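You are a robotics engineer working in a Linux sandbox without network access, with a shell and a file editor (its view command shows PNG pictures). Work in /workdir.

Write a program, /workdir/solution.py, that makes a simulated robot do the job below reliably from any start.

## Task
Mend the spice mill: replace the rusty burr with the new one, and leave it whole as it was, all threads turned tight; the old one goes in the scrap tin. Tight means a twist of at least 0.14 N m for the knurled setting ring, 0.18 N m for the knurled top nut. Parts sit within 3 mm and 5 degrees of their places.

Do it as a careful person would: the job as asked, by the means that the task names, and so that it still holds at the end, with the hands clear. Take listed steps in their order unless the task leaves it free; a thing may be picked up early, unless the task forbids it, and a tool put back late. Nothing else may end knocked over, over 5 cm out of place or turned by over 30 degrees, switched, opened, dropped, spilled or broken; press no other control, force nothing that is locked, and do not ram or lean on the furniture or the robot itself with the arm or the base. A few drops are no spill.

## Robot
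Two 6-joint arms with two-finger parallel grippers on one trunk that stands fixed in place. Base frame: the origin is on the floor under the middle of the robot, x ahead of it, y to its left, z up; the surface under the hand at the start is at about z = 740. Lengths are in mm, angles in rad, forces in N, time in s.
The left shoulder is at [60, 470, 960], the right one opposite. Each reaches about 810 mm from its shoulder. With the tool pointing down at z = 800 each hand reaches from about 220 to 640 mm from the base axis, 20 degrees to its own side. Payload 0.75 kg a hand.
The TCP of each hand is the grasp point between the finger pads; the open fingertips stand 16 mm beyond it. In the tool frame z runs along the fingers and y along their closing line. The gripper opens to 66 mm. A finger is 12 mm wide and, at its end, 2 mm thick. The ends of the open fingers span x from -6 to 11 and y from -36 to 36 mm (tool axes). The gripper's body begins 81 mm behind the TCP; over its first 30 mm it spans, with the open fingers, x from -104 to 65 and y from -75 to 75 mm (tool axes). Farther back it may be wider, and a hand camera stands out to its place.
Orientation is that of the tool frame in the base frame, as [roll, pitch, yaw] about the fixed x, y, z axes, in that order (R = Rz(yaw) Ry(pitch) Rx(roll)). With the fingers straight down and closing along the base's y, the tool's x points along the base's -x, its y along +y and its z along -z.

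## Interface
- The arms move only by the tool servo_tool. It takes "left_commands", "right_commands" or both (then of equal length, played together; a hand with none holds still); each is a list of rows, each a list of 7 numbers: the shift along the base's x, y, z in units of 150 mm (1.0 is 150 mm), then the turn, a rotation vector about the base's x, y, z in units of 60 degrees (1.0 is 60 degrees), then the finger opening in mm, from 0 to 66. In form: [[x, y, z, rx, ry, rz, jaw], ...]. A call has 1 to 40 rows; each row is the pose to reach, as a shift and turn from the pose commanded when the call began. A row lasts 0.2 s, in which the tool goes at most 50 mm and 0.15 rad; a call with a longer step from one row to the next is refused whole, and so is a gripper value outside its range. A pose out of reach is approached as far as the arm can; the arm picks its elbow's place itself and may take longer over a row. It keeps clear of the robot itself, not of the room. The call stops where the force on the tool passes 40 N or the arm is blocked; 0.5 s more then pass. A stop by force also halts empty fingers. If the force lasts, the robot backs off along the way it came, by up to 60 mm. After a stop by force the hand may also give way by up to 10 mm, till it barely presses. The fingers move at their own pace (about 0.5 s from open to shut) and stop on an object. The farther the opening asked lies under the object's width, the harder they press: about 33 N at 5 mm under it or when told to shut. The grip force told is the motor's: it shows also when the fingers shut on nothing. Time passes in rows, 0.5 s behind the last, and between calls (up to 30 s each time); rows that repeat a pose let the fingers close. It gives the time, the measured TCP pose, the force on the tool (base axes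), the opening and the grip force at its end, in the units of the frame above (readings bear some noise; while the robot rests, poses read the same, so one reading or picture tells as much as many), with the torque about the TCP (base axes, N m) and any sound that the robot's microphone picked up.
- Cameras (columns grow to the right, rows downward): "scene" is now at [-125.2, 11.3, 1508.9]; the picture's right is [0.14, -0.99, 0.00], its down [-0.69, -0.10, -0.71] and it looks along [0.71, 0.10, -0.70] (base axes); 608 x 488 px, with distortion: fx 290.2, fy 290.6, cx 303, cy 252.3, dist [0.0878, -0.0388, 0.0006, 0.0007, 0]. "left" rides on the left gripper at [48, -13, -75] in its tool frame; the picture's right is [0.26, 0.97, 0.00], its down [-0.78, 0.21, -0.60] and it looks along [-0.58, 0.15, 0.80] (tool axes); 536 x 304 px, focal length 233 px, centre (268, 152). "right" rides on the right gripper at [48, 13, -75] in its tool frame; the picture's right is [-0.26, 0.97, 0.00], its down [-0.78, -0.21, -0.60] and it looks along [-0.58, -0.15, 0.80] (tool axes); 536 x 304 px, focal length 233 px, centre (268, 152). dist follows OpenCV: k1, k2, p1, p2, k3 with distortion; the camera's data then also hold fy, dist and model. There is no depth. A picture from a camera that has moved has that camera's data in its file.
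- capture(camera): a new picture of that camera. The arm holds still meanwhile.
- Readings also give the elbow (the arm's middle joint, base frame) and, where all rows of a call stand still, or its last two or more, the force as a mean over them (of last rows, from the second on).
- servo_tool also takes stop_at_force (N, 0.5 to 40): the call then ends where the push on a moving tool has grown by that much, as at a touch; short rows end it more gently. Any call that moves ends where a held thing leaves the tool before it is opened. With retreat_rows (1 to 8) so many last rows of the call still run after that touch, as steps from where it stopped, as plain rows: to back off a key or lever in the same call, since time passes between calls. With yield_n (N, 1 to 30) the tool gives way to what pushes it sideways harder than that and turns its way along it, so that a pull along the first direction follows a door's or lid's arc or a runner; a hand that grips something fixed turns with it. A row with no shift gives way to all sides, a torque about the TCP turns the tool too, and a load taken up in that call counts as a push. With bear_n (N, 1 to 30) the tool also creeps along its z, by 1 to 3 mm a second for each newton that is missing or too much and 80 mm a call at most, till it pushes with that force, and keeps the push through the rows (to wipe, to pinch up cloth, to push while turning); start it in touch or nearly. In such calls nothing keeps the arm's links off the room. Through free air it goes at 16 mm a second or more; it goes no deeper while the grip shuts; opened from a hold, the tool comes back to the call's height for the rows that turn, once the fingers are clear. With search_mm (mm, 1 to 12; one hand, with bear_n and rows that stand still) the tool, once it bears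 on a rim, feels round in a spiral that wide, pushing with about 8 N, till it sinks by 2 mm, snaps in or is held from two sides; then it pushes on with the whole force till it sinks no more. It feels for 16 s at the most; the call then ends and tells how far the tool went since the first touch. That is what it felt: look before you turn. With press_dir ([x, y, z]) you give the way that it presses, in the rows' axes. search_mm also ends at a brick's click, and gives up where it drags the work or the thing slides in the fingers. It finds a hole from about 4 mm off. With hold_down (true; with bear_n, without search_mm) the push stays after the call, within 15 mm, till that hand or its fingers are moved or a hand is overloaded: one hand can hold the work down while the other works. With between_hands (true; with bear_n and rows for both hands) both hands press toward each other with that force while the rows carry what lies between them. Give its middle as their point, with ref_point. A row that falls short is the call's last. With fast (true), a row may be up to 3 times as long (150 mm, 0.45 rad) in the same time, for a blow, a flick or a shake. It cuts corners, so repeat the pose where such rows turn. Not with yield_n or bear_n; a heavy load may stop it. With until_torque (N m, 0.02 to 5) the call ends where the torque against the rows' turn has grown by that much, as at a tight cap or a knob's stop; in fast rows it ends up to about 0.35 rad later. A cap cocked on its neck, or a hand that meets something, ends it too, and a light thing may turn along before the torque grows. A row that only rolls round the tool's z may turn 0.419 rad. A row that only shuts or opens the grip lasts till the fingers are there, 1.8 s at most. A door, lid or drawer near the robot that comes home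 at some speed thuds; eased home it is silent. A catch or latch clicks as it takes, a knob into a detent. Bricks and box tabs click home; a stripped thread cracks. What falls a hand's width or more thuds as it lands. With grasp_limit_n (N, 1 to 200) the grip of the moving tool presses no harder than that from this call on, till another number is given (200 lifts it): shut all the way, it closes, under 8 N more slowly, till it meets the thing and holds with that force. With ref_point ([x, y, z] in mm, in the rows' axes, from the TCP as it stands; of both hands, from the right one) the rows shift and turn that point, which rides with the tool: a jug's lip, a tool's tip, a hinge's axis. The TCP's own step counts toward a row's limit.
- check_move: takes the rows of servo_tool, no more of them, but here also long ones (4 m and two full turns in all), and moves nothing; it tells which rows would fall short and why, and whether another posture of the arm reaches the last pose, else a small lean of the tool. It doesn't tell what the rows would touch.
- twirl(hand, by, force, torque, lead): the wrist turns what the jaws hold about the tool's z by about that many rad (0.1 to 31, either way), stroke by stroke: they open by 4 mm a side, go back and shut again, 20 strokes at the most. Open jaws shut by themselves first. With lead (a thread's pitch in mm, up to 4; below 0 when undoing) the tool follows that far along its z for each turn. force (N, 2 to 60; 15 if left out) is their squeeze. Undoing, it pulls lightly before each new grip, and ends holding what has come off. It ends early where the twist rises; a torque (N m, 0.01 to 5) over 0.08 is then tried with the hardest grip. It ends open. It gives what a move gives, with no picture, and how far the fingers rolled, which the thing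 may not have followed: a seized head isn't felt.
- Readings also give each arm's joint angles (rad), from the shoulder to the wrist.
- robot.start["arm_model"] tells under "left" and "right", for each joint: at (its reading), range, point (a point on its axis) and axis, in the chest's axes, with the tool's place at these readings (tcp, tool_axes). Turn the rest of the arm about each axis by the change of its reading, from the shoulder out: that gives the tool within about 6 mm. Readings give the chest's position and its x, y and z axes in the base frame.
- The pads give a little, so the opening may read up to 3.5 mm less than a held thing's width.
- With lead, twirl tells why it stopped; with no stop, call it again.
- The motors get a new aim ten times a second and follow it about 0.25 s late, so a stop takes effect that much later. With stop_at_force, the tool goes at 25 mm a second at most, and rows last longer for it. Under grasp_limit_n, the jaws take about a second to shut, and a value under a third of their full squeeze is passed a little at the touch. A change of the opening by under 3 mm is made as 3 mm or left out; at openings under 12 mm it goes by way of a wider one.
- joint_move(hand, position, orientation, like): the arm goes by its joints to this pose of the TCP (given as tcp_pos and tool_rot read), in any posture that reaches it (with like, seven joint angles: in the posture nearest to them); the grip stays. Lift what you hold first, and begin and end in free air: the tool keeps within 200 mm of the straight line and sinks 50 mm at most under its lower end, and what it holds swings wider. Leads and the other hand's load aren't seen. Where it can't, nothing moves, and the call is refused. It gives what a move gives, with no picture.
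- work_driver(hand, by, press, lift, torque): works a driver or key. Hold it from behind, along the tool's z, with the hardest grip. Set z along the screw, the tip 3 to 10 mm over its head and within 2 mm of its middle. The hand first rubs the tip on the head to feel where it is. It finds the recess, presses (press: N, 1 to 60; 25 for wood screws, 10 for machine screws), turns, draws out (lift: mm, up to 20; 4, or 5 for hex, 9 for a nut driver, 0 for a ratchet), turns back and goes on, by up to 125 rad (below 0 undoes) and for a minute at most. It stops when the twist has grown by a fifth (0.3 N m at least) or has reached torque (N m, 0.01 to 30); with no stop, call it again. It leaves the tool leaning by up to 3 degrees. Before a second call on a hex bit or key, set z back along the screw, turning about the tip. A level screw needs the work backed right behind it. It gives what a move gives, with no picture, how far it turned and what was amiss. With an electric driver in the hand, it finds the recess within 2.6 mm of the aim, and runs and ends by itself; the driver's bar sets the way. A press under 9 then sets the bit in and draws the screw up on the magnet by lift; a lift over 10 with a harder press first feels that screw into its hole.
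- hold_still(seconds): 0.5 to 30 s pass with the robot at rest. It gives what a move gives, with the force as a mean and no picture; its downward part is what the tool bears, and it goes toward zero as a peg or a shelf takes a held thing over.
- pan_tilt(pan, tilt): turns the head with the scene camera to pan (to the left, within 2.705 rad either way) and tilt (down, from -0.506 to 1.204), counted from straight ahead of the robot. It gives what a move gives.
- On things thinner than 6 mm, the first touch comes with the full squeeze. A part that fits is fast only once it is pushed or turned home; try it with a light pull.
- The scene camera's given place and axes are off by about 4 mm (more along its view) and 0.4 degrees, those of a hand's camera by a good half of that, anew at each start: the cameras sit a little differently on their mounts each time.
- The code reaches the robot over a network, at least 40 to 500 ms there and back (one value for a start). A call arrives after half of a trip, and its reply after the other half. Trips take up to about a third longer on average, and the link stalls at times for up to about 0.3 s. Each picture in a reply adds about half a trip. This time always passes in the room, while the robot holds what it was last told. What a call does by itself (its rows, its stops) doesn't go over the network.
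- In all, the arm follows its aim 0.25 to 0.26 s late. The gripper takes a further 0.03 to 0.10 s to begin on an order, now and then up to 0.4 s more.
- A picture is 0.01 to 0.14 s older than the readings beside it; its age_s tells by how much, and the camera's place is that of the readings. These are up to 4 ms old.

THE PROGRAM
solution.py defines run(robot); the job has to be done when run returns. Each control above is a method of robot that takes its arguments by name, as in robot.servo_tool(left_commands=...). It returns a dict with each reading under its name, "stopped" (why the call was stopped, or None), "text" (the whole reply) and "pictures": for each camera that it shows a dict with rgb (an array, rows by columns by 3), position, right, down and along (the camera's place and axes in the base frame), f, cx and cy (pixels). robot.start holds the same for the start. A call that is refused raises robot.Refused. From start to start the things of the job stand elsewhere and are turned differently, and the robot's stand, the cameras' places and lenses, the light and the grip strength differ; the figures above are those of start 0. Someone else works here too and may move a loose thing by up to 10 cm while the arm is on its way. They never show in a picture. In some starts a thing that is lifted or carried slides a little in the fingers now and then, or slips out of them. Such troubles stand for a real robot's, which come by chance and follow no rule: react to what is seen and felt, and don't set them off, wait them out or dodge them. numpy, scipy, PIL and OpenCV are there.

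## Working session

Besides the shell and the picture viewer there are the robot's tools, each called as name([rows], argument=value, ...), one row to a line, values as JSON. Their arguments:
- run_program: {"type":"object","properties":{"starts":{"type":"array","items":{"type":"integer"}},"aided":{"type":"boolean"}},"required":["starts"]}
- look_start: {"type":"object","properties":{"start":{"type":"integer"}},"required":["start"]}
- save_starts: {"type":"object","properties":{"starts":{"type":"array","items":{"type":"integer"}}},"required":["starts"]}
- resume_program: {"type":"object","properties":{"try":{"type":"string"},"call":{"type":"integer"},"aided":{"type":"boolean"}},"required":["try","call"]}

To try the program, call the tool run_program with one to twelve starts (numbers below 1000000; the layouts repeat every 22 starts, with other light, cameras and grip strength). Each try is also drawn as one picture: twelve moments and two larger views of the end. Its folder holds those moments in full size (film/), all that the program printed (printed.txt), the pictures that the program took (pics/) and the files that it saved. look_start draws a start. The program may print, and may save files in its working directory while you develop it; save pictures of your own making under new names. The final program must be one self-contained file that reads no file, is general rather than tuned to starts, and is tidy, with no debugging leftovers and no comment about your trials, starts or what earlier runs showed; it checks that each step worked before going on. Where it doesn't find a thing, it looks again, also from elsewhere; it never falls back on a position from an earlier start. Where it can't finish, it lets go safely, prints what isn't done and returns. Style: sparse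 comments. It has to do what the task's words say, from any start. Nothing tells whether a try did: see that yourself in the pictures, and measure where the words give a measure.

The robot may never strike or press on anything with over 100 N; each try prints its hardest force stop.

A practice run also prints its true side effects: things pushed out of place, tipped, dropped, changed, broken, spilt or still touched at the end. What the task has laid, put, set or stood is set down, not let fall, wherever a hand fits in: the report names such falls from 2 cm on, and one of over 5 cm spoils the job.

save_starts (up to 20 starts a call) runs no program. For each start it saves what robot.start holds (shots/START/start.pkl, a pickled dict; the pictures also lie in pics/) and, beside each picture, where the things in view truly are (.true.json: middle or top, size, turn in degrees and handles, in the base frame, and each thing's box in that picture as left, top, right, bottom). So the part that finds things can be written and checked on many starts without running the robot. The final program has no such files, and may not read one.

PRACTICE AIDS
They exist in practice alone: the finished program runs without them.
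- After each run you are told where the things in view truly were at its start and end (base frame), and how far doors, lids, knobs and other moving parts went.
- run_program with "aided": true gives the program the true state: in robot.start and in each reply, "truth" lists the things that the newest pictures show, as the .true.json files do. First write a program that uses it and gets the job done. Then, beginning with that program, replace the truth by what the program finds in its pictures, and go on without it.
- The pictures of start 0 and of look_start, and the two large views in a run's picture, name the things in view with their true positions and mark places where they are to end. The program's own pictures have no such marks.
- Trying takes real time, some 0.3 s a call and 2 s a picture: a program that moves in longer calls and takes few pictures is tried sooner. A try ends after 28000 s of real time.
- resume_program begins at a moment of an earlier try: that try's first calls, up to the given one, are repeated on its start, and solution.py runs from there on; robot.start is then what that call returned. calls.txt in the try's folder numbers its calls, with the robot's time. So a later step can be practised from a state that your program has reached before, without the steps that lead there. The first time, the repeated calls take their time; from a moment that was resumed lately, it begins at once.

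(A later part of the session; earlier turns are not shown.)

View /workdir/tmp/m.png

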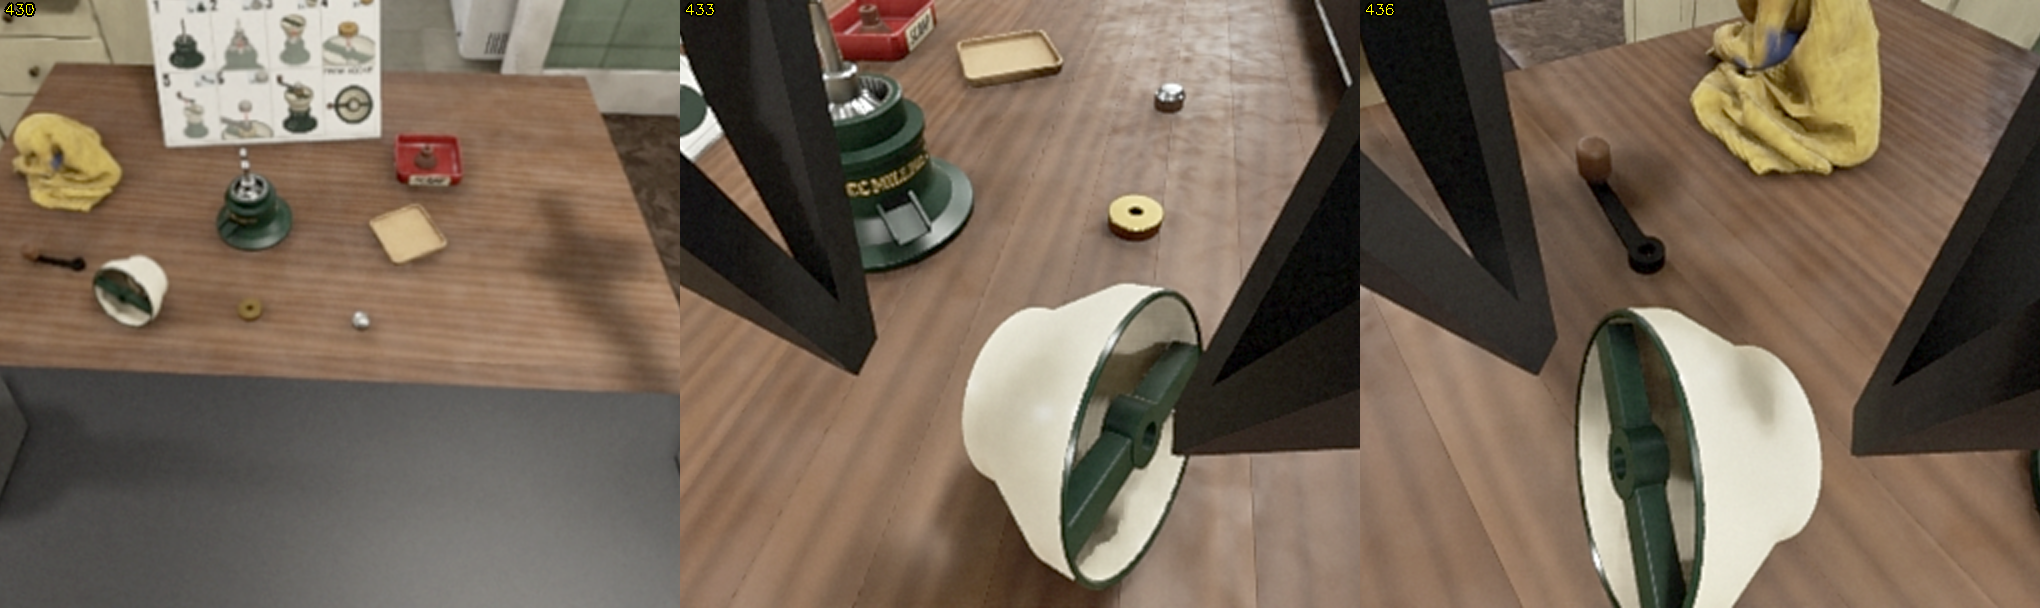

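```bash
cd /workdir; cat src/things.py src/bench.py
```

```text
from vision import *

# Heights above the table: the spindle's two steps and its tip, and the floor of the tray and the tin.
FLATS, SHOULDER, TIP, FLOOR = 150, 161, 172, 4


def lathe(*points):
    return 0, points


def tray_shape(length, width, height, taper, material, *extras):
    """An open box; its round corners are left out."""
    x, y = length / 2, width / 2
    walls = [(taper - x, x - taper, taper - y, y - taper, 0, FLOOR), (-x, 3 - x, -y, y, FLOOR, height),
             (x - 3, x, -y, y, FLOOR, height), (-x, x, -y, 3 - y, FLOOR, height), (-x, x, y - 3, y, FLOOR, height)]
    corners = [(u - 5, u + 5, v - 5, v + 5, 0, height + 1, UNKNOWN) for u in (4 - x, x - 4) for v in (4 - y, y - 4)]
    return Shape(boxes=[(*wall, material) for wall in walls] + corners + list(extras))


def burr_shape(face, neck, cone, base):
    return Shape([lathe((0, 0, BLACK), (5.2, 0, base), (23, 0, cone), (23, 3, cone), (18.9, 12, cone), (12.5, 20, cone),
                        (10.1, 20, neck), (10.1, 34, face), (5.2, 34, BLACK), (5.2, 0, BLACK))])


def ring_shape(side, bore):
    return Shape([lathe((5.4, 0, side), (17.7, 0, side), (17.7, 12, BRASS), (5.4, 12, bore), (5.4, 0, bore))])


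def nut_shape(base, side, dome=STEEL):
    return Shape([lathe((0, 0, BLACK), (3.3, 0, base), (13, 0, side), (13, 11.9, dome), (10, 16.5, dome), (6.5, 18, dome),
                        (0, 18.5, dome))])


def crank_shape(face, side, low=0):
    knob = (-80, ((6, low + 4, UNKNOWN), (12, low + 12, UNKNOWN), (12, 31, UNKNOWN), (0, 34, UNKNOWN)))
    return Shape([lathe((0, 0, side), (10.8, 0, side), (10.8, 10.8, face), (6, 10.8, UNKNOWN), (0, 10.8, UNKNOWN)), knob],
                 [(-87, -8, -6.3, 6.3, low, 3.8, face)])


def body_shape():
    return Shape([lathe((66, 0, GREEN), (66, 5.9, GREEN), (57, 12, GREEN), (43, 22, GREEN), (37, 36, GREEN),
                        (37, 58, GREEN), (42.2, 65, GREEN), (42.2, 68.3, GREEN), (32.2, 73, GREEN), (32.2, 87.2, GREEN),
                        (31.2, 88.3, GREEN), (27.5, 88.3, STEEL), (24.7, 88.3, BLACK), (24.7, 70, BLACK),
                        (5, 70, UNKNOWN), (5, SHOULDER, UNKNOWN), (3, SHOULDER, UNKNOWN), (3, TIP, UNKNOWN),
                        (0, TIP, UNKNOWN))], [(-13, 13, -70, -36, 14, 34, UNKNOWN)])


def hopper_shape():
    bowl = lathe((33, 7, CREAM), (33, 0, CREAM), (37.7, 0, CREAM), (39.8, 16, CREAM), (46.3, 28, CREAM),
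                 (50.5, 38, CREAM), (51.3, 53.2, GREEN), (52, 54.5, GREEN), (51, 56, GREEN), (49.5, 54.4, CREAM),
                 (45, 36, CREAM), (33, 16, CREAM), (26.6, 9.6, CREAM), (26.6, 7, CREAM), (33, 7, CREAM))
    boss = lathe((0, 43, GREEN), (11.7, 43, GREEN), (11.7, 56, GREEN), (6, 56, UNKNOWN), (0, 56, UNKNOWN))
    return Shape([bowl, boss], [(9, 49, -6.4, 6.4, 44, 55, GREEN), (-49, -9, -6.4, 6.4, 44, 55, GREEN)])


@dataclass(eq=False)
class Thing:
    name: str
    shape: Shape
    height: float
    radius: float
    period: float = 0       # the turn after which it looks the same; 0 if it is round
    middle: float = 0       # x of its middle, from its axis
    inside: np.ndarray = 0  # half the length and width of its floor
    fitted: Shape = None    # its looks on the mill, where bright metal mirrors other things
    seat: float = 0         # height of its foot on the mill
    bore: float = 0         # height of its bore's mouth above its foot
    grip: float = 0         # height of the TCP above its foot
    width: float = 0        # between the fingers
    berth: float = 0        # room that the hand needs between it and the rest of the mill
    lean: float = 0
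    pitch: float = 0
    thread: float = 0
    torque: float = 0
    patch: tuple = None     # its main material, and the radius and area that this covers when seen from afar
    waist: tuple = None     # where a leaning hand can pinch it, in its shape's frame
    grain: tuple = None     # the spots and stripes on top, where its outline does not tell how it lies
    steady: float = 0.5     # the tilt from which it still settles as it lies
    tipped: float = 0       # how far it lies from upright, about its y
    at: np.ndarray = None   # the pose of its shape when it lies so
    family: list = None     # the same part in each way that it can lie, upright first


def lying(part, tipped, spin=0.0, steady=0.15, **changes):
    """Adds a way in which the part can lie."""
    at = pose(R=rot((0, tipped, 0)) @ rot((0, 0, spin)))
    low, high = (extreme(apply(at, part.shape.corners), 0) for extreme in (np.min, np.max))
    part.family.append(replace(part, height=high[2] - low[2], middle=0, grip=65, period=2 * np.pi * (tipped < np.pi),
                               tipped=tipped, steady=steady, at=moved(at, *-(low + high)[:2] / 2, -low[2]), **changes))


def burr(name, shape, patch):
    return Thing(name, shape, 34, 23, seat=70, grip=39, width=19.5, berth=150, lean=0.2, patch=patch, waist=(0, 0, 28),
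                 steady=0.92)


MILL = Thing('mill', body_shape(), 179.5, 66, 2 * np.pi)
TRAY = Thing('tray', tray_shape(100, 100, 12, 3, TAN), 34, 70, np.pi / 2, inside=np.array([47, 47]))
TIN = Thing('scrap tin', tray_shape(120, 110, 30, 1, RED, (-36, 36, -55.3, -55, 4, 27, CREAM)), 34, 80, 2 * np.pi,
            inside=np.array([57, 52]))
OLD_BURR = burr('rusty burr', burr_shape(RUST, RUST, RUST, RUST), (RUST, 23, 700))
NEW_BURR = burr('new burr', burr_shape(STEEL, WOOD, UNKNOWN, UNKNOWN), (STEEL, 23, 350))
HOPPER = Thing('hopper', hopper_shape(), 56, 52, np.pi, seat=82, bore=43, grip=50, width=22.6, berth=160,
               patch=(CREAM, 68, 4000), waist=(0, 0, 46))
RING = Thing('setting ring', ring_shape(RUST, BLACK), 12, 18, fitted=ring_shape(BRASS, UNKNOWN), seat=138, grip=19,
             width=34.7, berth=180, pitch=1.5, thread=5, torque=0.14, patch=(BRASS, 18, 500), waist=(0, 0, 7), steady=0.9)
CRANK = Thing('crank', crank_shape(SLATE, BLACK), 34, 52, 2 * np.pi, middle=-40, seat=150, grip=18.5, width=22, berth=180,
              patch=(BLACK, 52, 600), waist=(0, 0, 7))
NUT = Thing('top nut', nut_shape(RUST, RUST), 18.5, 13, fitted=nut_shape(STEEL, STEEL), seat=161, grip=18.5, width=24.6,
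            berth=210, pitch=1, thread=6.3, torque=0.18, patch=(STEEL, 13, 250), waist=(0, 0, 7), steady=0.75,
            grain=(0.45, 0.02))
HANDOVER, PARKING = Thing('room for handing over a burr', Shape(), 0, 35), Thing('room for the hopper', Shape(), 0, 52)
DROOPING_CRANK = crank_shape(UNKNOWN, UNKNOWN, low=-16)
ON_TOP = HOPPER, RING, CRANK, NUT

for each in MILL, TRAY, TIN, HANDOVER, PARKING, OLD_BURR, NEW_BURR, *ON_TOP:
    each.family, each.at = [each], HERE
lying(OLD_BURR, 1.94)
lying(NEW_BURR, 1.94, shape=burr_shape(RUST, STEEL, STEEL, RUST))
lying(HOPPER, 1.24, steady=0.55, waist=(0, 50, 46))
lying(HOPPER, np.pi, waist=(0, 33, 7), width=12)
lying(RING, np.pi / 2, shape=ring_shape(BRASS, BLACK))
for each in -1, 1:
    lying(CRANK, 1.4, each * np.pi / 2, shape=crank_shape(BLACK, BLACK), waist=(-80, 0, 22))
lying(CRANK, 2.88, shape=crank_shape(BLACK, BLACK), waist=(-80, 0, 22))
lying(NUT, np.pi / 2, shape=nut_shape(RUST, STEEL), grain=(0.7, 0.045))
lying(NUT, np.pi, shape=nut_shape(STEEL, RUST, RUST), grain=(1.6, 0.011))
from arm import *

FAR_LEAN = 0.4
PLINTH = 245  # the robot's own stand reaches about this far forward

# Views as lean, roll and the TCP's distance above the thing.
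CLOSE_VIEWS = (0.1, -1.1, 55), (0.1, 1.1, 55)
ROUND_VIEWS = ((0.3, 0, 170), (0.25, 0, 70), (0.1, -1.4, 60), (0.1, -2.8, 60), (0.65, -1.0, 90), (0.65, 0.9, 90),
               (0.1, 2.4, 60), (0.1, 1.1, 55))

# Changes of lean and roll for another look, as where glare hides a thing.
SIDESTEPS = (0.2, 0.7), (0.35, -0.6), (0, 1.5)


def pick_best(findings, sure, least, thing):
    """The first finding whose score is sure, or else the best."""
    found = [(least,)]
    for finding in findings:
        found.append(finding)
        if finding[0] > sure:
            break
    best = max(found, key=lambda finding: finding[0])
    if len(best) == 1:
        raise Unseen(f'the {thing.name} is not to be seen')
    return best


class Bench:
    """What is where, and the looks that tell."""

    def __init__(self, robot):
        self.link = Link(robot)
        self.left, self.right = Arm(self.link, 'left'), Arm(self.link, 'right')
        self.places, self.first, self.lettering = {}, None, None
        self.mounted = {part: upright(0, 0, part.seat) for part in (OLD_BURR, *ON_TOP)}

    # What is known

    @property
    def clamped(self):
        return NUT in self.mounted and self.mounted[NUT][2, 3] < NUT.seat + 0.1

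    def looks(self, part):
        return DROOPING_CRANK if part is CRANK and not self.clamped else part.fitted or part.shape

    def model(self, thing, without=None):
        model = [(thing.shape, thing.at)]
        if thing is MILL:
            model += [(self.looks(part), T) for part, T in self.mounted.items() if part is not without]
        if thing is TRAY and not self.as_it_lies(NEW_BURR):
            model.append((NEW_BURR.shape, upright(0, 0, FLOOR)))
        return model

    def as_it_lies(self, part):
        return next((thing for thing in part.family if thing in self.places), None)

    def lies_in(self, T, box, margin=0):
        return box in self.places and np.all(abs(apply(inv(self.places[box]), T[:3, 3])[:2]) < box.inside - margin)

    def resting(self, thing, T):
        """The thing's pose under T, on the table or in the tray or the tin."""
        boxed = thing.width and (self.lies_in(T, TRAY) or self.lies_in(T, TIN))
        return upright(T[0, 3], T[1, 3], TABLE + FLOOR * bool(boxed), yaw_of(T))

    def note(self, thing, T):
        self.places.pop(self.as_it_lies(thing), None)
        self.places[thing] = self.resting(thing, T)

    def around(self, thing=None):
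        """The other things that stand on the table."""
        away = [thing, *self.mounted, *(arm.held for arm in self.link.arms)]
        return [other for other in self.places if not any(member in away for member in other.family)]

    def others(self, pic, thing, arm=None):
        """The rest of what is known to be near the camera's view, in its frame."""
        view = inv(pic.camera)
        others = [entry for other in self.around(thing) for entry in placed(self.model(other), view @ self.places[other])]
        if arm and arm.held not in (None, thing):
            others += placed(self.model(arm.held), inv(arm.lens) @ arm.grip)
        return others

    def cloud(self, thing):
        return corners_of(placed(self.model(thing), self.places[thing]))

    def has_room(self, tools, thing=None, margin=12):
        """Whether the hand keeps off the table and the things in each of the tool's poses; the fingers may meet this one."""
        clouds = {other: self.cloud(other) for other in self.around()}
        points = np.vstack(list(clouds.values()))
        needs = np.vstack([np.tile((other is not thing, margin, margin), (len(X), 1)) for other, X in clouds.items()])
        corners = [corner for box in HAND[1:] for corner in product(*box.T)]
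        for tool in tools:
            X = apply(inv(tool), points)[:, None]
            gaps = norm(np.maximum(np.maximum(HAND[:, 0] - X, X - HAND[:, 1]), 0), axis=2)
            x, y, z = apply(tool, corners).T
            if np.any(gaps < needs) or np.any(z < TABLE + np.select([abs(y) > SPAN + 90, x < PLINTH], [200, 70], 11)):
                return False
        return True

    # Getting about

    def rest(self, *arms):
        for arm in arms:
            goal = arm.stance(arm.points[0] * (1, 1, 0) + (280, 70, TABLE + 310))
            if norm(gap(arm.tool, arm.forward(goal))[:3]) > 30:
                arm.travel(goal)

    def nearest(self, place):
        return min(self.link.arms, key=lambda arm: arm.distance(place[:3, 3]) + 80 * (arm is self.right))

    def approach(self, arm, goal, thing, jaw):
        """Goes to a stance at the thing: just over its top if the way is short and free, else high up."""
        self.rest(self.left if arm is self.right else self.right)
        way = [arm.forward(q) for q in np.linspace(arm.q, goal, 12)]
        low = apart(way[0], way[-1]) < 130 and thing not in (MILL, *self.mounted) and self.has_room(way, thing)
        arm.travel(goal, TABLE + thing.height + 25 if low else TRANSIT, jaw)

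    def view(self, arm, thing, place, lean, roll, distance):
        for far in distance + np.arange(0, 200, 20):
            goal = arm.stance(place[:3, 3] + (0, 0, thing.height), lean, roll, (12 - 0.48 * far, 0, far))
            if self.has_room([arm.forward(goal)], thing, 20):
                break
        self.approach(arm, goal, thing, None if arm.held else OPEN)
        return arm.look()

    # Finding things

    def hide_known(self, pic, thing):
        for other in self.around(thing):
            if other.height and not (thing.width and other in (TRAY, TIN)):
                pic.hide(apply(inv(pic.camera), self.cloud(other)))
        return pic

    def head_pictures(self):
        self.rest(self.left, self.right)
        for pan, tilt in (0.05, 0.85), (-0.25, 0.8), (0.35, 0.8):
            self.link.call('pan_tilt', pan=pan, tilt=tilt)
            yield self.link.capture('scene')

    def candidates(self, thing):
        """Places where the head's camera may show the thing, with scores; it should have bare wood round it."""
        model, spread = self.model(thing), np.diag([8, 8, 0.1, 0.001, 0.001, 0.3]) ** 2
        for pic in self.head_pictures():
            points, room = bare_table(pic)
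            self.hide_known(pic, thing)
            for _ in range(3):
                if fit := best_fit(pic, model, upright(540, 60, TABLE), spread, 400, thing.period / 2,
                                   self.others(pic, thing), (3, 2, 2)):
                    T = pic.camera @ fit.pose
                    ring = abs(norm(points - T[:3, 3], axis=1) - thing.radius - 15) < 10
                    yield fit.score * min(1, np.sum(room[ring] > 0) / (0.55 * ring.sum() + 1)), T
                    pic.hide(corners_of(placed(model, fit.pose)))

    def scene_search(self, thing):
        _, T = pick_best(self.candidates(thing), 0.65, 0.4, thing)
        if thing is MILL and self.lettering is not None:  # the bare body looks alike from all sides
            T = upright(*T[:3, 3], yaw_of(self.places[MILL]))
        self.note(thing, T)

    def hints(self, thing):
        """Places where a lost part may be: where it was, and where the head's or a hand's camera shows its like."""
        last, boxes = self.places[thing], [box for box in (TRAY, TIN) if box in self.places]
        yield from (self.places[box] for box in boxes if self.lies_in(last, box))
        pic = self.hide_known(next(self.head_pictures()), thing)
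        points = last[:3, 3] + (0, 0, thing.family[0].height / 2) + grid(510, 3)
        patch = *thing.patch, points, newcomers(pic, self.first, points)
        yield from patches(pic, *patch)
        yield last
        yield from (self.places[box] for box in boxes if apart(last, self.places[box]) < 250)
        for place in last, moved(self.places[MILL], 110):
            for roll in 0, 0.9, -0.9:
                pic = self.view(self.nearest(place), thing, place, 0.2, roll, 240)
                yield from patches(self.hide_known(pic, thing), *patch)

    def recognise(self, part, place):
        """Looks closely at the place; gives the likeness of the part there, the way it lies and its pose."""
        arm, place = self.nearest(place), self.resting(part, place)
        pics = [self.view(arm, part, place, 0.1, roll, 85) for roll in (-1.1, 1.1)]
        sights = [(self.hide_known(pic, part), self.others(pic, part)) for pic in pics]
        found = []
        for member in part.family:
            for yaw in np.arange(0, member.period + 0.01, 3.5 / part.radius):
                start = place @ upright(0, 0, 0, yaw) @ pose((-member.middle, 0, 0))
                surplus, alike, T = joint_scan(sights, self.model(member), start)
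                if member.grain:
                    top = np.mean([grain(pic, apply(T, (0, 0, part.height))) for pic in pics], 0)
                    surplus -= 20 * norm(np.log(top / member.grain))
                found.append((surplus, alike, T, member))
        return max(found, key=lambda entry: entry[0])[1:]

    def sightings(self, thing):
        visited = []
        for place in self.hints(thing):
            within_reach = place[0, 3] > 220 and self.nearest(place).distance(place[:3, 3]) < 740
            if within_reach and all(apart(place, other) > 20 for other in visited):
                visited.append(place)
                yield self.recognise(thing.family[0], place)

    def search(self, thing):
        """Finds a thing that is not where it was."""
        if not thing.width:
            return self.scene_search(thing)
        _, T, member = pick_best(self.sightings(thing), 0.42, 0.41 if thing.pitch else 0.34, thing)
        self.note(member, T)

    # Measuring

    def sight(self, survey, thing, pic):
        T, spread = survey.expect(pic.q)
        radius, swing = 3 * np.sqrt(np.diag(spread)[[0, 5]]) + (2, 0)
        fit = best_fit(pic, self.model(thing), pic.camera @ T, 4 * spread, radius, min(swing, thing.period / 2),
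                       self.others(pic, thing, survey.arm))
        least = 0.25 if survey.sights and thing.width else 0.4  # from close by, a part lies in the hand's shadow
        return bool(fit and fit.likeness > least and survey.add(pic.q, fit))

    def glance(self, arm, thing, pic, drift=3.0, swing=0.03):
        """Corrects the thing's place from one picture; tells whether it was seen."""
        survey = Survey(arm, self.places[thing], drift, swing)
        seen = self.sight(survey, thing, pic)
        self.note(thing, survey.place)
        return seen

    def locate(self, arm, thing, views, drift=6.0, swing=0.03):
        """Measures the thing's place from the views, searching for it if need be, and returns the pictures."""
        known = arm.errors, arm.doubt
        for sidestep in SIDESTEPS:
            survey, pics, missed = Survey(arm, self.places[thing], drift, swing), [], 0
            for lean, roll, distance in views:
                for view in (lean, roll), (lean + sidestep[0], roll - sidestep[1] * np.copysign(1, roll)):
                    pic = self.view(arm, thing, survey.place, *view, distance)
                    if self.sight(survey, thing, pic):
                        pics.append(pic)
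                        break
                else:
                    missed += 1
                    if missed > len(pics) / 2:
                        break
            else:
                self.note(thing, survey.place)
                for pic in pics:
                    pic.camera = arm.camera(pic.q, arm.errors)
                return pics
            arm.errors, arm.doubt, drift, swing = *known, 10, 0.3
            if sidestep != SIDESTEPS[-1]:
                self.search(thing)
            if thing not in self.places:
                break
        raise Trouble(f'the {thing.name} could not be measured')

    def on_spindle(self, pic, part, T):
        """The part's model, its pose T on the mill and the rest of the mill, in the camera's frame."""
        mill = inv(pic.camera) @ self.places[MILL]
        return [(part.fitted or part.shape, HERE)], mill @ T, placed(self.model(MILL, without=part), mill)

    def best_turn(self, part, pics, height, swing):
        """The part's pose on the spindle at this height, turned as the pictures show it."""
        poses = [upright(0, 0, height, yaw) for yaw in np.arange(-swing, swing + 0.01, 0.02)]
        return max(poses, key=lambda T: sum(evidence(pic, *self.on_spindle(pic, part, T)) for pic in pics))

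    def measure(self, part, pics, T, spread):
        """How like the part the pictures are near its pose T on the spindle, and at which height."""
        fits = [(0, T[2, 3])] * len(pics)
        for i, pic in enumerate(pics):
            model, start, others = self.on_spindle(pic, part, T)
            if fit := refine(pic, model, start, np.diag(spread) ** 2, others):
                fits[i] = fit.likeness, (T @ inv(start) @ fit.pose)[2, 3]
        return np.mean(fits, 0)

    def read_lettering(self):
        """Sees how the body is turned, by comparing the lettering round its waist with the first sight of it."""
        arm, mill = self.left, self.places[MILL]
        front = apply(mill, (0, -110, 140))
        arm.travel(arm.stance(front, 0.1, wrap(yaw_of(mill) + np.pi / 2 - arm.bearing(front))), jaw=OPEN)
        pic = arm.look()
        (body, *parts), T = self.model(MILL), inv(pic.camera) @ mill
        fit = refine(pic, [body], T, np.diag([3, 3, 2, 0.01, 0.01, 1e-4]) ** 2, placed(parts, T))
        if not fit:
            raise Trouble('the front of the mill is not to be seen')
        step, slack = 0.005, 140
        turn, z = np.meshgrid(np.arange(-1.6, 1.6, step), np.arange(35, 58))
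        strip = pic.sample(pic.project(apply(fit.pose, np.dstack([37 * np.sin(turn), -37 * np.cos(turn), z]))))[..., 0]
        strip = strip - cv2.blur(strip, (61, 1))
        if self.lettering is None:
            self.lettering = strip[3:-3, slack:-slack]
        _, match, _, (column, _) = cv2.minMaxLoc(cv2.matchTemplate(strip, self.lettering, cv2.TM_CCOEFF_NORMED))
        if match > 0.5:
            turn = upright(0, 0, 0, (column - slack) * step)
            self.places[MILL] = mill @ turn
            self.mounted = {part: inv(turn) @ T for part, T in self.mounted.items()}

    def inspect(self):
        """Measures where the mill is, and how its body, its hopper and its crank are turned."""
        pics = self.locate(self.left, MILL, CLOSE_VIEWS, drift=3)
        for part, swing in (HOPPER, 1.56), (CRANK, 0.48):
            if part in self.mounted and (part is HOPPER or self.clamped):
                self.mounted[part] = self.best_turn(part, pics, part.seat, swing)
        self.read_lettering()
        return pics

    def check_grip(self, arm, pic):
        """Sees how the held part sits in the fingers; tells whether that is nearly as it was gripped."""
        part, before, axes = arm.held, arm.grip, block_diag(arm.grip[:3, :3], arm.grip[:3, :3])
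        sway = 0.1 if part is CRANK else 0.02
        spread = axes.T @ np.diag([1, 0.3, 0.7, 0.01, sway, 0.1 * bool(part.period) + 0.001]) ** 2 @ axes
        shape = part.fitted if part.fitted and apart(arm.tool, self.places[MILL]) < 40 else part.shape
        starts = [moved(before, dx) for dx in (0, -3, 3)]
        starts += [moved(before, dz=dz) for dz in (4, 8) if part is not NUT]  # too little of the nut shows to tell its depth
        starts += [turned(before, before[:3, :3] @ (0, -droop, 0), (0, 0, 10)) for droop in (0.25, 0.5) if part is CRANK]
        best = 0.3, before
        for start in starts:
            fit = refine(pic, [(shape, HERE)], inv(arm.lens) @ start, spread, self.others(pic, part, arm), (4, 3, 2))
            if fit:
                score = fit.likeness - 0.03 * norm(gap(before, arm.lens @ fit.pose) * (1, 1, 1, 5, 5, 0))
                best = max(best, (score, arm.lens @ fit.pose), key=lambda entry: entry[0])
        arm.grip = best[1]
        return norm(gap(before, arm.grip)[:3]) < 7 and norm(gap(before, arm.grip)[3:5]) < 0.2

    def free_spots(self, part, arms, yaw=0.0, room_wanted=65):
        """Places on the bare table that the arms reach, near the mill first; yaw counts from the first arm's bearing."""
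        middles, room = bare_table(self.link.capture('scene'))
        yaws = yaw + arms[0].bearing(middles.T)
        feet = middles - part.middle * np.c_[np.cos(yaws), np.sin(yaws), 0 * yaws]
        for other in self.around(part):
            room = np.minimum(room, norm(middles - apply(self.places[other], (other.middle, 0, 0)), axis=1) - other.radius)
        to_mill = norm(feet - self.places[MILL][:3, 3], axis=1)
        cost = to_mill + 3 * np.maximum(part.radius + room_wanted - room, 0) + 10 * np.maximum(part.berth - to_mill, 0)
        for arm in arms:
            farthest = 545 + 290 * (FAR_LEAN if arm is self.right else part.lean)
            cost += 10 * abs(arm.distance(feet) - np.clip(arm.distance(feet), 320, farthest))
        cost += 60 * np.maximum(part.radius + 25 - room, 0)
        cost[(room < part.radius + 12) | (middles[:, 0] < 275 + part.radius)] = np.inf
        spots = []
        while cost.min() < 1500 and len(spots) < 20:
            best = cost.argmin()
            spots.append(upright(*feet[best], yaws[best]))
            cost[norm(feet - feet[best], axis=1) < 30] = np.inf
        return spots
```

```bash
cd /workdir; cat src/arm.py; cat src/_s2.py src/_q3.py
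```

```text
from things import *

DOWN = np.diag([-1.0, 1, -1])
OPEN, SLACK, FINGERTIP, TRANSIT = 66, 19, 16, TABLE + 202
ROW_UNITS = np.r_[[150] * 3, [np.pi / 3] * 3]
JOINTS, STRAIGHT = [0, 1, 3, 4, 5, 6], 0.27  # the joints in use; the elbow's angle when it is all but straight
FINGER = np.array([(10.5, 0, 15.5), (10.5, 2, 15.5), (-2, 0, 16), (25, 60, -42), (23, 18, -33), (-30, 1, -80),
                   (-30, 60, -80), (22, 1, -60)])

# Boxes round the fingers, their links and the hand's body, as lower and upper corners in the tool's frame.
HAND = np.array([[(-6, -30, -33), (14, 30, 16)], [(-30, -85, -81), (25, 85, -33)], [(-104, -75, -260), (65, 75, -81)]])

# How far each joint trails its aim: by weight, by sliding friction, and before it breaks loose.
SAG = np.array([0, -0.0225, -0.012, 0.003, 0.0045, 0])
DRAG = np.array([0.0035, 0.0135, 0.008, 0.001, 0.0015, 0.005])
STICK = np.array([0.009, 0.020, 0.014, 0.006, 0.007, 0.012])
TRIMS = [3], [4], [3, 4], [3, 4, 5], [0, 3, 4], [1, 3, 4], [2, 3, 4], [0, 1, 3, 4, 5], [0, 2, 3, 4, 5], list(range(6))

# Unknown errors of the readings: the arm's base, its joints' zeros, the camera's mount, the flex under load.
ERROR_SPREAD = np.r_[[4] * 3, [0.008] * 3, [0.04] * 6, [3] * 3, [0.005] * 3, [0.015] * 2]
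ERROR_DRIFT = np.r_[[0.5] * 3, [0.001] * 3, [0.001] * 6, [0.03] * 3, [0.0001] * 3, [0.001] * 2]


class Link:
    """Passes calls to the robot and keeps the arms' readings up to date."""

    def __init__(self, robot):
        self.robot, self.last, self.arms = robot, robot.start, []

    def call(self, name, **arguments):
        try:
            reply = getattr(self.robot, name)(**arguments)
        except self.robot.Refused as refusal:
            raise Trouble(f'the robot refused a call ({refusal})') from refusal
        if 'left_tcp_pos' in reply:
            self.last = reply
            for arm in self.arms:
                arm.update()
        return reply

    def capture(self, camera):
        return Picture(self.call('capture', camera=camera)['pictures'][camera])


class Arm:
    """One arm: its chain, the errors of its readings, and moves that allow for its soft joints."""

    def __init__(self, link, side):
        self.link, self.side = link, side
        model, chest = link.robot.start['arm_model'][side], np.array(link.last['chest position'])
        self.home, self.limits, self.axes = (np.array(model[key])[JOINTS] for key in ('at', 'range', 'axis'))
        self.points, self.end = np.array(model['point'])[JOINTS] + chest, framed(model['tcp'] + chest, model['tool_axes'])
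        self.signs = np.r_[[1] * 5, -np.sign(self.axes[5] @ self.end[:3, 2])]  # a positive roll undoes a thread
        self.home, self.axes = self.home * self.signs, unit(self.axes) * self.signs[:, None]
        self.jaw, self.held, self.grip, self.width, self.lean, self.spin = OPEN, None, None, 0.0, 0.0, 0.0
        self.forget()
        self.update()
        self.aim = self.aim_for(self.q)
        self.mount = inv(self.read) @ Picture(link.robot.start['pictures'][side]).camera
        link.arms.append(self)

    def forget(self):
        self.errors, self.doubt = 0 * ERROR_SPREAD, np.diag(ERROR_SPREAD ** 2)

    def reading(self, name):
        return np.array(self.link.last[f'{self.side}_{name}'])

    def update(self):
        roll, pitch, yaw = self.reading('tool_rot')
        self.read = pose(self.reading('tcp_pos'), rot((0, 0, yaw)) @ rot((0, pitch, 0)) @ rot((roll, 0, 0)))
        self.q = self.solve(self.read, self.reading('joint angles')[JOINTS] * self.signs, stay=3e3)

    def chain(self, q):
        """The nominal tool pose, and each joint's axis and a point on it."""
        T, axes, points = np.eye(4), [], []
        for axis, point, angle in zip(self.axes, self.points, q - self.home):
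            axes.append(T[:3, :3] @ axis)
            points.append(apply(T, point))
            R = rot(axis * angle)
            T = T @ pose(point - R @ point, R)
        return T @ self.end, np.array(axes), np.array(points)

    def nominal(self, q):
        return self.chain(q)[0]

    def solve(self, goal, q, stay=0.01):
        scale, start = np.array([1, 1, 1, 200, 200, 200]), q
        for _ in range(30):
            T, axes, points = self.chain(q)
            J = np.c_[np.cross(axes, T[:3, 3] - points), axes] * scale
            stiffness, pull = J @ J.T + (stay + 30) * np.eye(6), J @ (gap(T, goal) * scale) + stay * (start - q)
            if q[2] <= STRAIGHT and np.linalg.solve(stiffness, pull)[2] < 0:
                stiffness[2, 2] = 1e12
            step = np.linalg.solve(stiffness, pull)
            q = q + step * 0.3 / max(abs(step).max(), 0.3)
            q[2] = max(q[2], STRAIGHT)
            if abs(step).max() < 1e-5:
                break
        return q

    def levers(self, q):
        """Level distances of the wrist from the shoulder and the elbow, in half metres."""
        T, _, points = self.chain(q)
        return norm((apply(T, (0, 0, -200)) - points[1:3])[:, :2], axis=1) / 500

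    def offsets(self, q, errors):
        return errors[6:12] + np.r_[0, errors[18:] * (self.levers(q) - (1, 0.5)), 0, 0, 0]

    def forward(self, q, errors=None):
        errors = self.errors if errors is None else errors
        return twist(errors[:6]) @ self.nominal(q + self.offsets(q, errors))

    def inverse(self, goal, q):
        for _ in range(2):
            offsets = self.offsets(q, self.errors)
            q = self.solve(inv(twist(self.errors[:6])) @ goal, q + offsets) - offsets
        return q

    @property
    def tool(self):
        return self.forward(self.q)

    @property
    def lens(self):
        return self.mount @ twist(self.errors[12:18])

    def camera(self, q, errors):
        return self.forward(q, errors) @ self.mount @ twist(errors[12:18])

    def learn_height(self, tip, z):
        """Takes in that the tool's point tip is now at this height."""
        J = jacobian(lambda errors: apply(self.forward(self.q, errors), tip), self.errors)[2]
        gain = self.doubt @ J / (J @ self.doubt @ J + 0.3 ** 2)
        self.errors = self.errors + gain * (z - apply(self.tool, tip)[2])
        self.doubt = self.doubt - np.outer(gain, J @ self.doubt)

    def bearing(self, point):
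        return np.arctan2(point[1] - self.points[0, 1], point[0] - self.points[0, 0])

    def distance(self, points):
        return norm((points - self.points[0])[..., :2], axis=-1)

    def roll_of(self, T):
        R = T[:3, :3] @ DOWN
        return wrap(np.arctan2(R[1, 0] - R[0, 1], R[0, 0] + R[1, 1]) - self.bearing(T[:3, 3]))

    def reach(self, goal):
        """Joint angles for the tool's pose, or None. A nearly straight wrist would make its other two joints swing."""
        q = self.inverse(goal, np.array([self.bearing(goal[:3, 3]) * self.axes[0, 2], 0.4, 1.3, 0, 1.4, self.roll_of(goal)]))
        spare = np.minimum(q - self.limits[:, 0], self.limits[:, 1] - q).min()
        if norm(gap(self.forward(q), goal)[:3]) < 0.5 and spare > 0.04 and q[2] > STRAIGHT + 0.18 and q[4] > 0.35:
            return q

    def stance(self, point, lean=0.0, roll=0.0, tip=(0, 0, 0), level=False):
        """Joint angles that put the tool's point tip there, leaning outward as nearly as asked as the arm allows.

        If level, the tool leans about its closing line, so that both fingers stay at one height.
        """
        heading, roll = self.bearing(point) + level * roll, np.clip(roll, -2.9, 2.9) * (not level)
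        for change in sorted(np.arange(20, -12, -1) * 0.05, key=abs):
            R = rot((0, 0, heading)) @ rot((0, -lean - change, 0)) @ rot((0, 0, roll)) @ DOWN
            q = self.reach(pose(point - R @ tip, R))
            if q is not None:
                return q
        raise Trouble(f'the {self.side} arm does not reach {np.round(point)}')

    def lean_of(self, q):
        return np.arccos(np.clip(-self.forward(q)[2, 2], -1, 1))

    def raised(self, q, dz):
        return self.inverse(moved(self.forward(q), dz=dz), q)

    def look(self):
        pic = self.link.capture(self.side)
        pic.q = self.solve(pic.camera @ inv(self.mount), self.q, stay=3e3)
        pic.camera = self.camera(pic.q, self.errors)
        finger = FINGER + (0, self.reading('opening') / 2 + 0.8 * bool(self.held), 0)
        for side in (1, -1):
            pic.hide(apply(inv(self.lens), finger * (1, side, 1)))
        return pic

    def load(self, q):
        return np.array([1, 0.15 + 0.85 * self.levers(q)[0], 1, 1, 1, 1])

    def aim_for(self, q, way=0):
        return q + (SAG + way * DRAG) * self.load(q)

    def anchor(self):
        """A joint move on the spot, after which the commanded pose is known exactly."""
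        self.aim = self.aim_for(self.q)
        T = self.nominal(self.aim)
        angles = np.array([np.arctan2(T[2, 1], T[2, 2]), -np.arcsin(T[2, 0]), yaw_of(T)])
        self.link.call('joint_move', hand=self.side, position=T[:3, 3].tolist(), orientation=angles.tolist(),
                       like=self.reading('joint angles').tolist())

    def rows_between(self, last, aim):
        way, bend = gap(self.nominal(last), self.nominal(aim)), abs(aim - last)[:5].max()
        if norm(way[:3]) < 48 and norm(way[3:]) < (0.145 if bend else 0.39) and bend < 0.2:
            return [aim]
        return self.rows_between(last, (last + aim) / 2) + self.rows_between((last + aim) / 2, aim)

    def send(self, aims, jaw=None, **options):
        """Sends joint aims as rows and then sets the fingers; tells whether none of the options' stops came."""
        steps = [(row, self.jaw) for pair in zip([self.aim] + aims, aims) for row in self.rows_between(*pair)]
        if jaw not in (None, self.jaw):
            steps.append((aims[-1], jaw))
        while steps:
            now, steps, origin = steps[:40], steps[40:], self.nominal(self.aim)
            rows = [(gap(origin, self.nominal(aim)) / ROW_UNITS).tolist() + [float(width)] for aim, width in now]
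            reply = self.link.call('servo_tool', **{f'{self.side}_commands': rows}, **options)
            (self.aim, self.jaw), stop = now[-1], reply['stopped']
            if stop or 'bear_n' in options or 'out of reach' in reply['text']:
                self.anchor()
            if self.has_dropped():
                raise Trouble(f'the {self.held.name} left the fingers')
            if stop and not options:
                raise Trouble(f'the {self.side} arm was stopped ({stop})')
            if stop:
                return False
        return True

    def has_dropped(self):
        return self.held and self.reading('opening') < self.width - 7

    def relax(self, jaw=None):
        """Takes the strain off the joints, then sets the fingers."""
        self.send([self.aim_for(self.q)], jaw)

    def hold(self, thing, place, lean):
        self.held, self.grip, self.width, self.lean = thing, inv(self.tool) @ place, self.reading('opening'), lean
        self.grip[1, 3], self.spin = 0, self.roll_of(self.tool)

    def let_go(self):
        self.held = None
        self.relax(min(OPEN, self.reading('opening') + SLACK))

    def roll(self, angle, step=0.38, **options):
        self.spin = angle
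        angles = np.linspace(self.aim[5], angle, int(abs(angle - self.aim[5]) / step) + 2)[1:]
        return self.send([np.r_[self.aim[:5], angle] for angle in angles], **options)

    def go(self, goal, speed=160, jaw=None):
        """Moves in a straight line, each joint aimed beyond by its sag and its friction."""
        ends = np.array([self.q, goal])
        start, end = (self.forward(np.r_[q[:5], 0]) for q in ends)
        way, spin = gap(start, end), goal[5] - self.q[5]
        count = int(max(norm(way[:3]) / (speed * 0.2), (norm(way[3:]) + abs(spin)) / 0.13)) + 1
        path, aims, plain = [self.q], [], np.r_[self.q[:5], 0]
        for share in np.linspace(0, 1, count + 1)[1:]:
            plain = self.inverse(pose(start[:3, 3] + way[:3] * share, rot(way[3:] * share) @ start[:3, :3]), plain)
            path.append(plain + np.r_[[0] * 5, ends[0, 5] + spin * share])
            aims.append(self.aim_for(path[-1], np.clip((path[-1] - path[-2]) / 0.002, -1, 1)))
        self.send(aims + aims[-1:], jaw)

    def meets(self, goal, speed=25):
        """Goes down to the goal; tells whether something holds the tool back."""
        self.go(goal, speed)
        lag, force = self.tool[2, 3] - self.forward(goal)[2, 3], self.reading('ft_force')[2]
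        return force > 12 or (lag > 0.5 and lag + force > 9)

    def lower(self, goal, depth):
        """Goes to the goal and on down in small steps, till something bears the tool."""
        return any(self.meets(self.raised(goal, -dz)) for dz in np.arange(0, depth, 3.5))

    def press(self):
        self.lower(self.raised(self.q, -4), 8)

    def overhead(self, q, level):
        """The stance above q, as like it as can be, in which the fingers and their load stay above the level."""
        T = self.forward(q)
        rise = level + (self.held.grip if self.held else FINGERTIP) - T[2, 3]
        if rise < 4:
            return q
        T = moved(T, dz=rise)
        plain = self.stance(T[:3, 3], 0, self.roll_of(T))
        turn = gap(T, self.forward(plain))[3:]
        stances = (self.reach(turned(T, share * turn, T[:3, 3])) for share in np.arange(0, 1, 0.1))
        return next((above for above in stances if above is not None), plain)

    def rise(self, level=TRANSIT):
        above = self.overhead(self.q, level)
        if above is not self.q:
            self.go(above)

    def travel(self, goal, level=TRANSIT, jaw=None):
        """Goes up to the level, across, and down to the goal."""
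        self.rise(level)
        above = self.overhead(goal, level)
        if abs(above[5] - self.q[5]) > 1.5 and not self.held:
            self.roll(above[5])
        self.go(above, 200, jaw)
        if above is not goal:
            self.go(goal, 120)

    def settle(self, goal, tip=(0, 0, 0), across=1.0, along=1.5):
        """Brings the tool's point tip to its place, moving as few of the sticky big joints as will do."""
        target, scale = self.forward(goal) @ pose(tip), 1 / np.array([across, across, along, 0.015, 0.015, 0.025])

        def miss(q):
            return gap(self.forward(q) @ pose(tip), target) * scale

        extra = np.zeros(6)
        for patience in 1, 1, 1.2, 1.5, 2, 2.5:
            left = miss(self.q)
            if abs(left).max() < patience:
                break
            J = -jacobian(miss, self.q)
            for joints in TRIMS:
                step = np.zeros(6)
                step[joints] = np.linalg.lstsq(J[:, joints], left, rcond=None)[0]
                if abs(left - J @ step).max() < 0.8:
                    break
            wanted, sense = goal if len(joints) == 6 else self.q + step, np.sign(step)
            aim = self.aim_for(wanted, sense) + extra
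            kick = sense * np.maximum((STICK - DRAG) * self.load(self.q) - abs(step), 0)
            self.send([aim + kick, aim, aim])
            extra += abs(sense) * 0.35 * np.clip(wanted - self.q, -0.008, 0.008)


class Survey:
    """Sights of one thing at rest, from which its place and the errors of the arm's readings are fitted together."""

    def __init__(self, arm, place, drift, swing):
        self.arm, self.origin, self.sights, self.misfit = arm, place, [], 0
        self.x = self.prior = np.r_[arm.errors, np.zeros(6)]
        spread = np.diag([drift, drift, 0.3, 0.001, 0.001, swing]) ** 2
        self.doubt = block_diag(arm.doubt + np.diag(ERROR_DRIFT ** 2), spread)
        self.root = np.linalg.cholesky(inv(self.doubt)).T

    @property
    def place(self):
        return self.origin @ twist(self.x[-6:])

    def seen(self, q, x):
        return inv(self.arm.camera(q, x[:-6])) @ self.origin @ twist(x[-6:])

    def expect(self, q):
        """The thing's pose in the camera's frame, and the covariance of its twist."""
        T = self.seen(q, self.x)
        J = jacobian(lambda x: untwist(inv(T) @ self.seen(q, x)), self.x)
        return T, J @ self.doubt @ J.T + self.wobble(T)

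    @staticmethod
    def wobble(T):
        shift = block_diag(T[:3, :3].T, T[:3, :3].T)
        shift[:3, 3:] = -T[:3, :3].T @ np.cross(np.eye(3), T[:3, 3])
        return shift @ np.diag(np.r_[[0.5] * 3, [0.0025] * 3] ** 2) @ shift.T + np.diag([0] * 5 + [0.02 ** 2])

    def add(self, q, fit):
        """Takes the sight in, unless it contradicts what is known."""
        weight = np.linalg.cholesky(inv(inv(fit.info + 1e-4 * np.eye(6)) + self.wobble(fit.pose))).T
        sights, x = self.sights + [(q, inv(fit.pose), weight)], self.x

        def misses(x):
            out = [weight @ untwist(back @ self.seen(q, x)) for q, back, weight in sights]
            return np.concatenate(out + [self.root @ (x - self.prior)])

        for _ in range(3):
            J = jacobian(misses, x)
            x = x - np.linalg.solve(J.T @ J, J.T @ misses(x))
        misfit = np.sum(misses(x) ** 2)
        if misfit > self.misfit + 100:
            return False
        self.sights, self.x, self.doubt, self.misfit = sights, x, inv(J.T @ J), misfit
        self.arm.errors, self.arm.doubt = x[:-6], self.doubt[:-6, :-6]
        return True
from _q3 import *
import sys
P=lambda *a: sys.stdout.write(' '.join(map(str,a))+'\n')
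job=load_job('054_start77','snap_0463_step06.pkl',int(sys.argv[1]))
inv_h=HOPPER.family[2]
for xy in (338,212),(500,330),(420,-150),(620,250):
    job.note(inv_h,upright(*xy,740))
    for arm in job.link.arms:
        t0=time.time()
        takes=list(job.takes(arm,inv_h,False))
        plan=takes and next(job.plans(arm,inv_h,job.left,takes),None)
        P(xy,arm.side,len(takes),[round(c,2) for c,T in takes],'%.0fs'%(time.time()-t0))
        if plan:
            take,put=plan
            P('   take',take[:3,3].round(),take[:3,2].round(2),'put',put[:3,3].round(),put[:3,2].round(2),'tilt %.0f'%np.degrees(tilt_of(put@inv(take)@job.places[inv_h]@inv_h.at)))
import sys,types
sys.path.insert(0,'/workdir/src')
from vf import load_pic
import build
ns=types.ModuleType('sol'); sys.modules['sol']=ns
exec(compile(build.source()+'\n\n'+open('/workdir/src/devtail.py').read(),'sol','exec'),ns.__dict__)
globals().update({k:v for k,v in ns.__dict__.items() if not k.startswith('__') and k!='print'})
def load_job(run,snap,scene):
    D.log=D.out=open('/dev/null','w')
    n,job=U(open(f'/workdir/runs/{run}/{snap}','rb')).load(); D.job=job
    pic=load_pic('/workdir/runs/'+run,scene); pic.__class__=Picture
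    job.link.capture=lambda c:pic; job.link.call=lambda *a,**k:None
    return job
if __name__=='__main__':
    job=load_job('046_start36','snap_0536_fail08.pkl',526)
    thing=job.as_it_lies(OLD_BURR)
    for t,T in job.places.items(): print(nm(t),fmt(T))
    for arm in job.link.arms:
        takes=list(job.takes(arm,thing)); print(arm.side,len(takes),[(round(c,2),T[:3,2].round(2)) for c,T in takes])
        spots=job.free_spots(OLD_BURR,[arm,job.right],room_wanted=120)
        print([(s[:2,3].round(),job.handy(job.right,OLD_BURR,s)) for s in spots])
```

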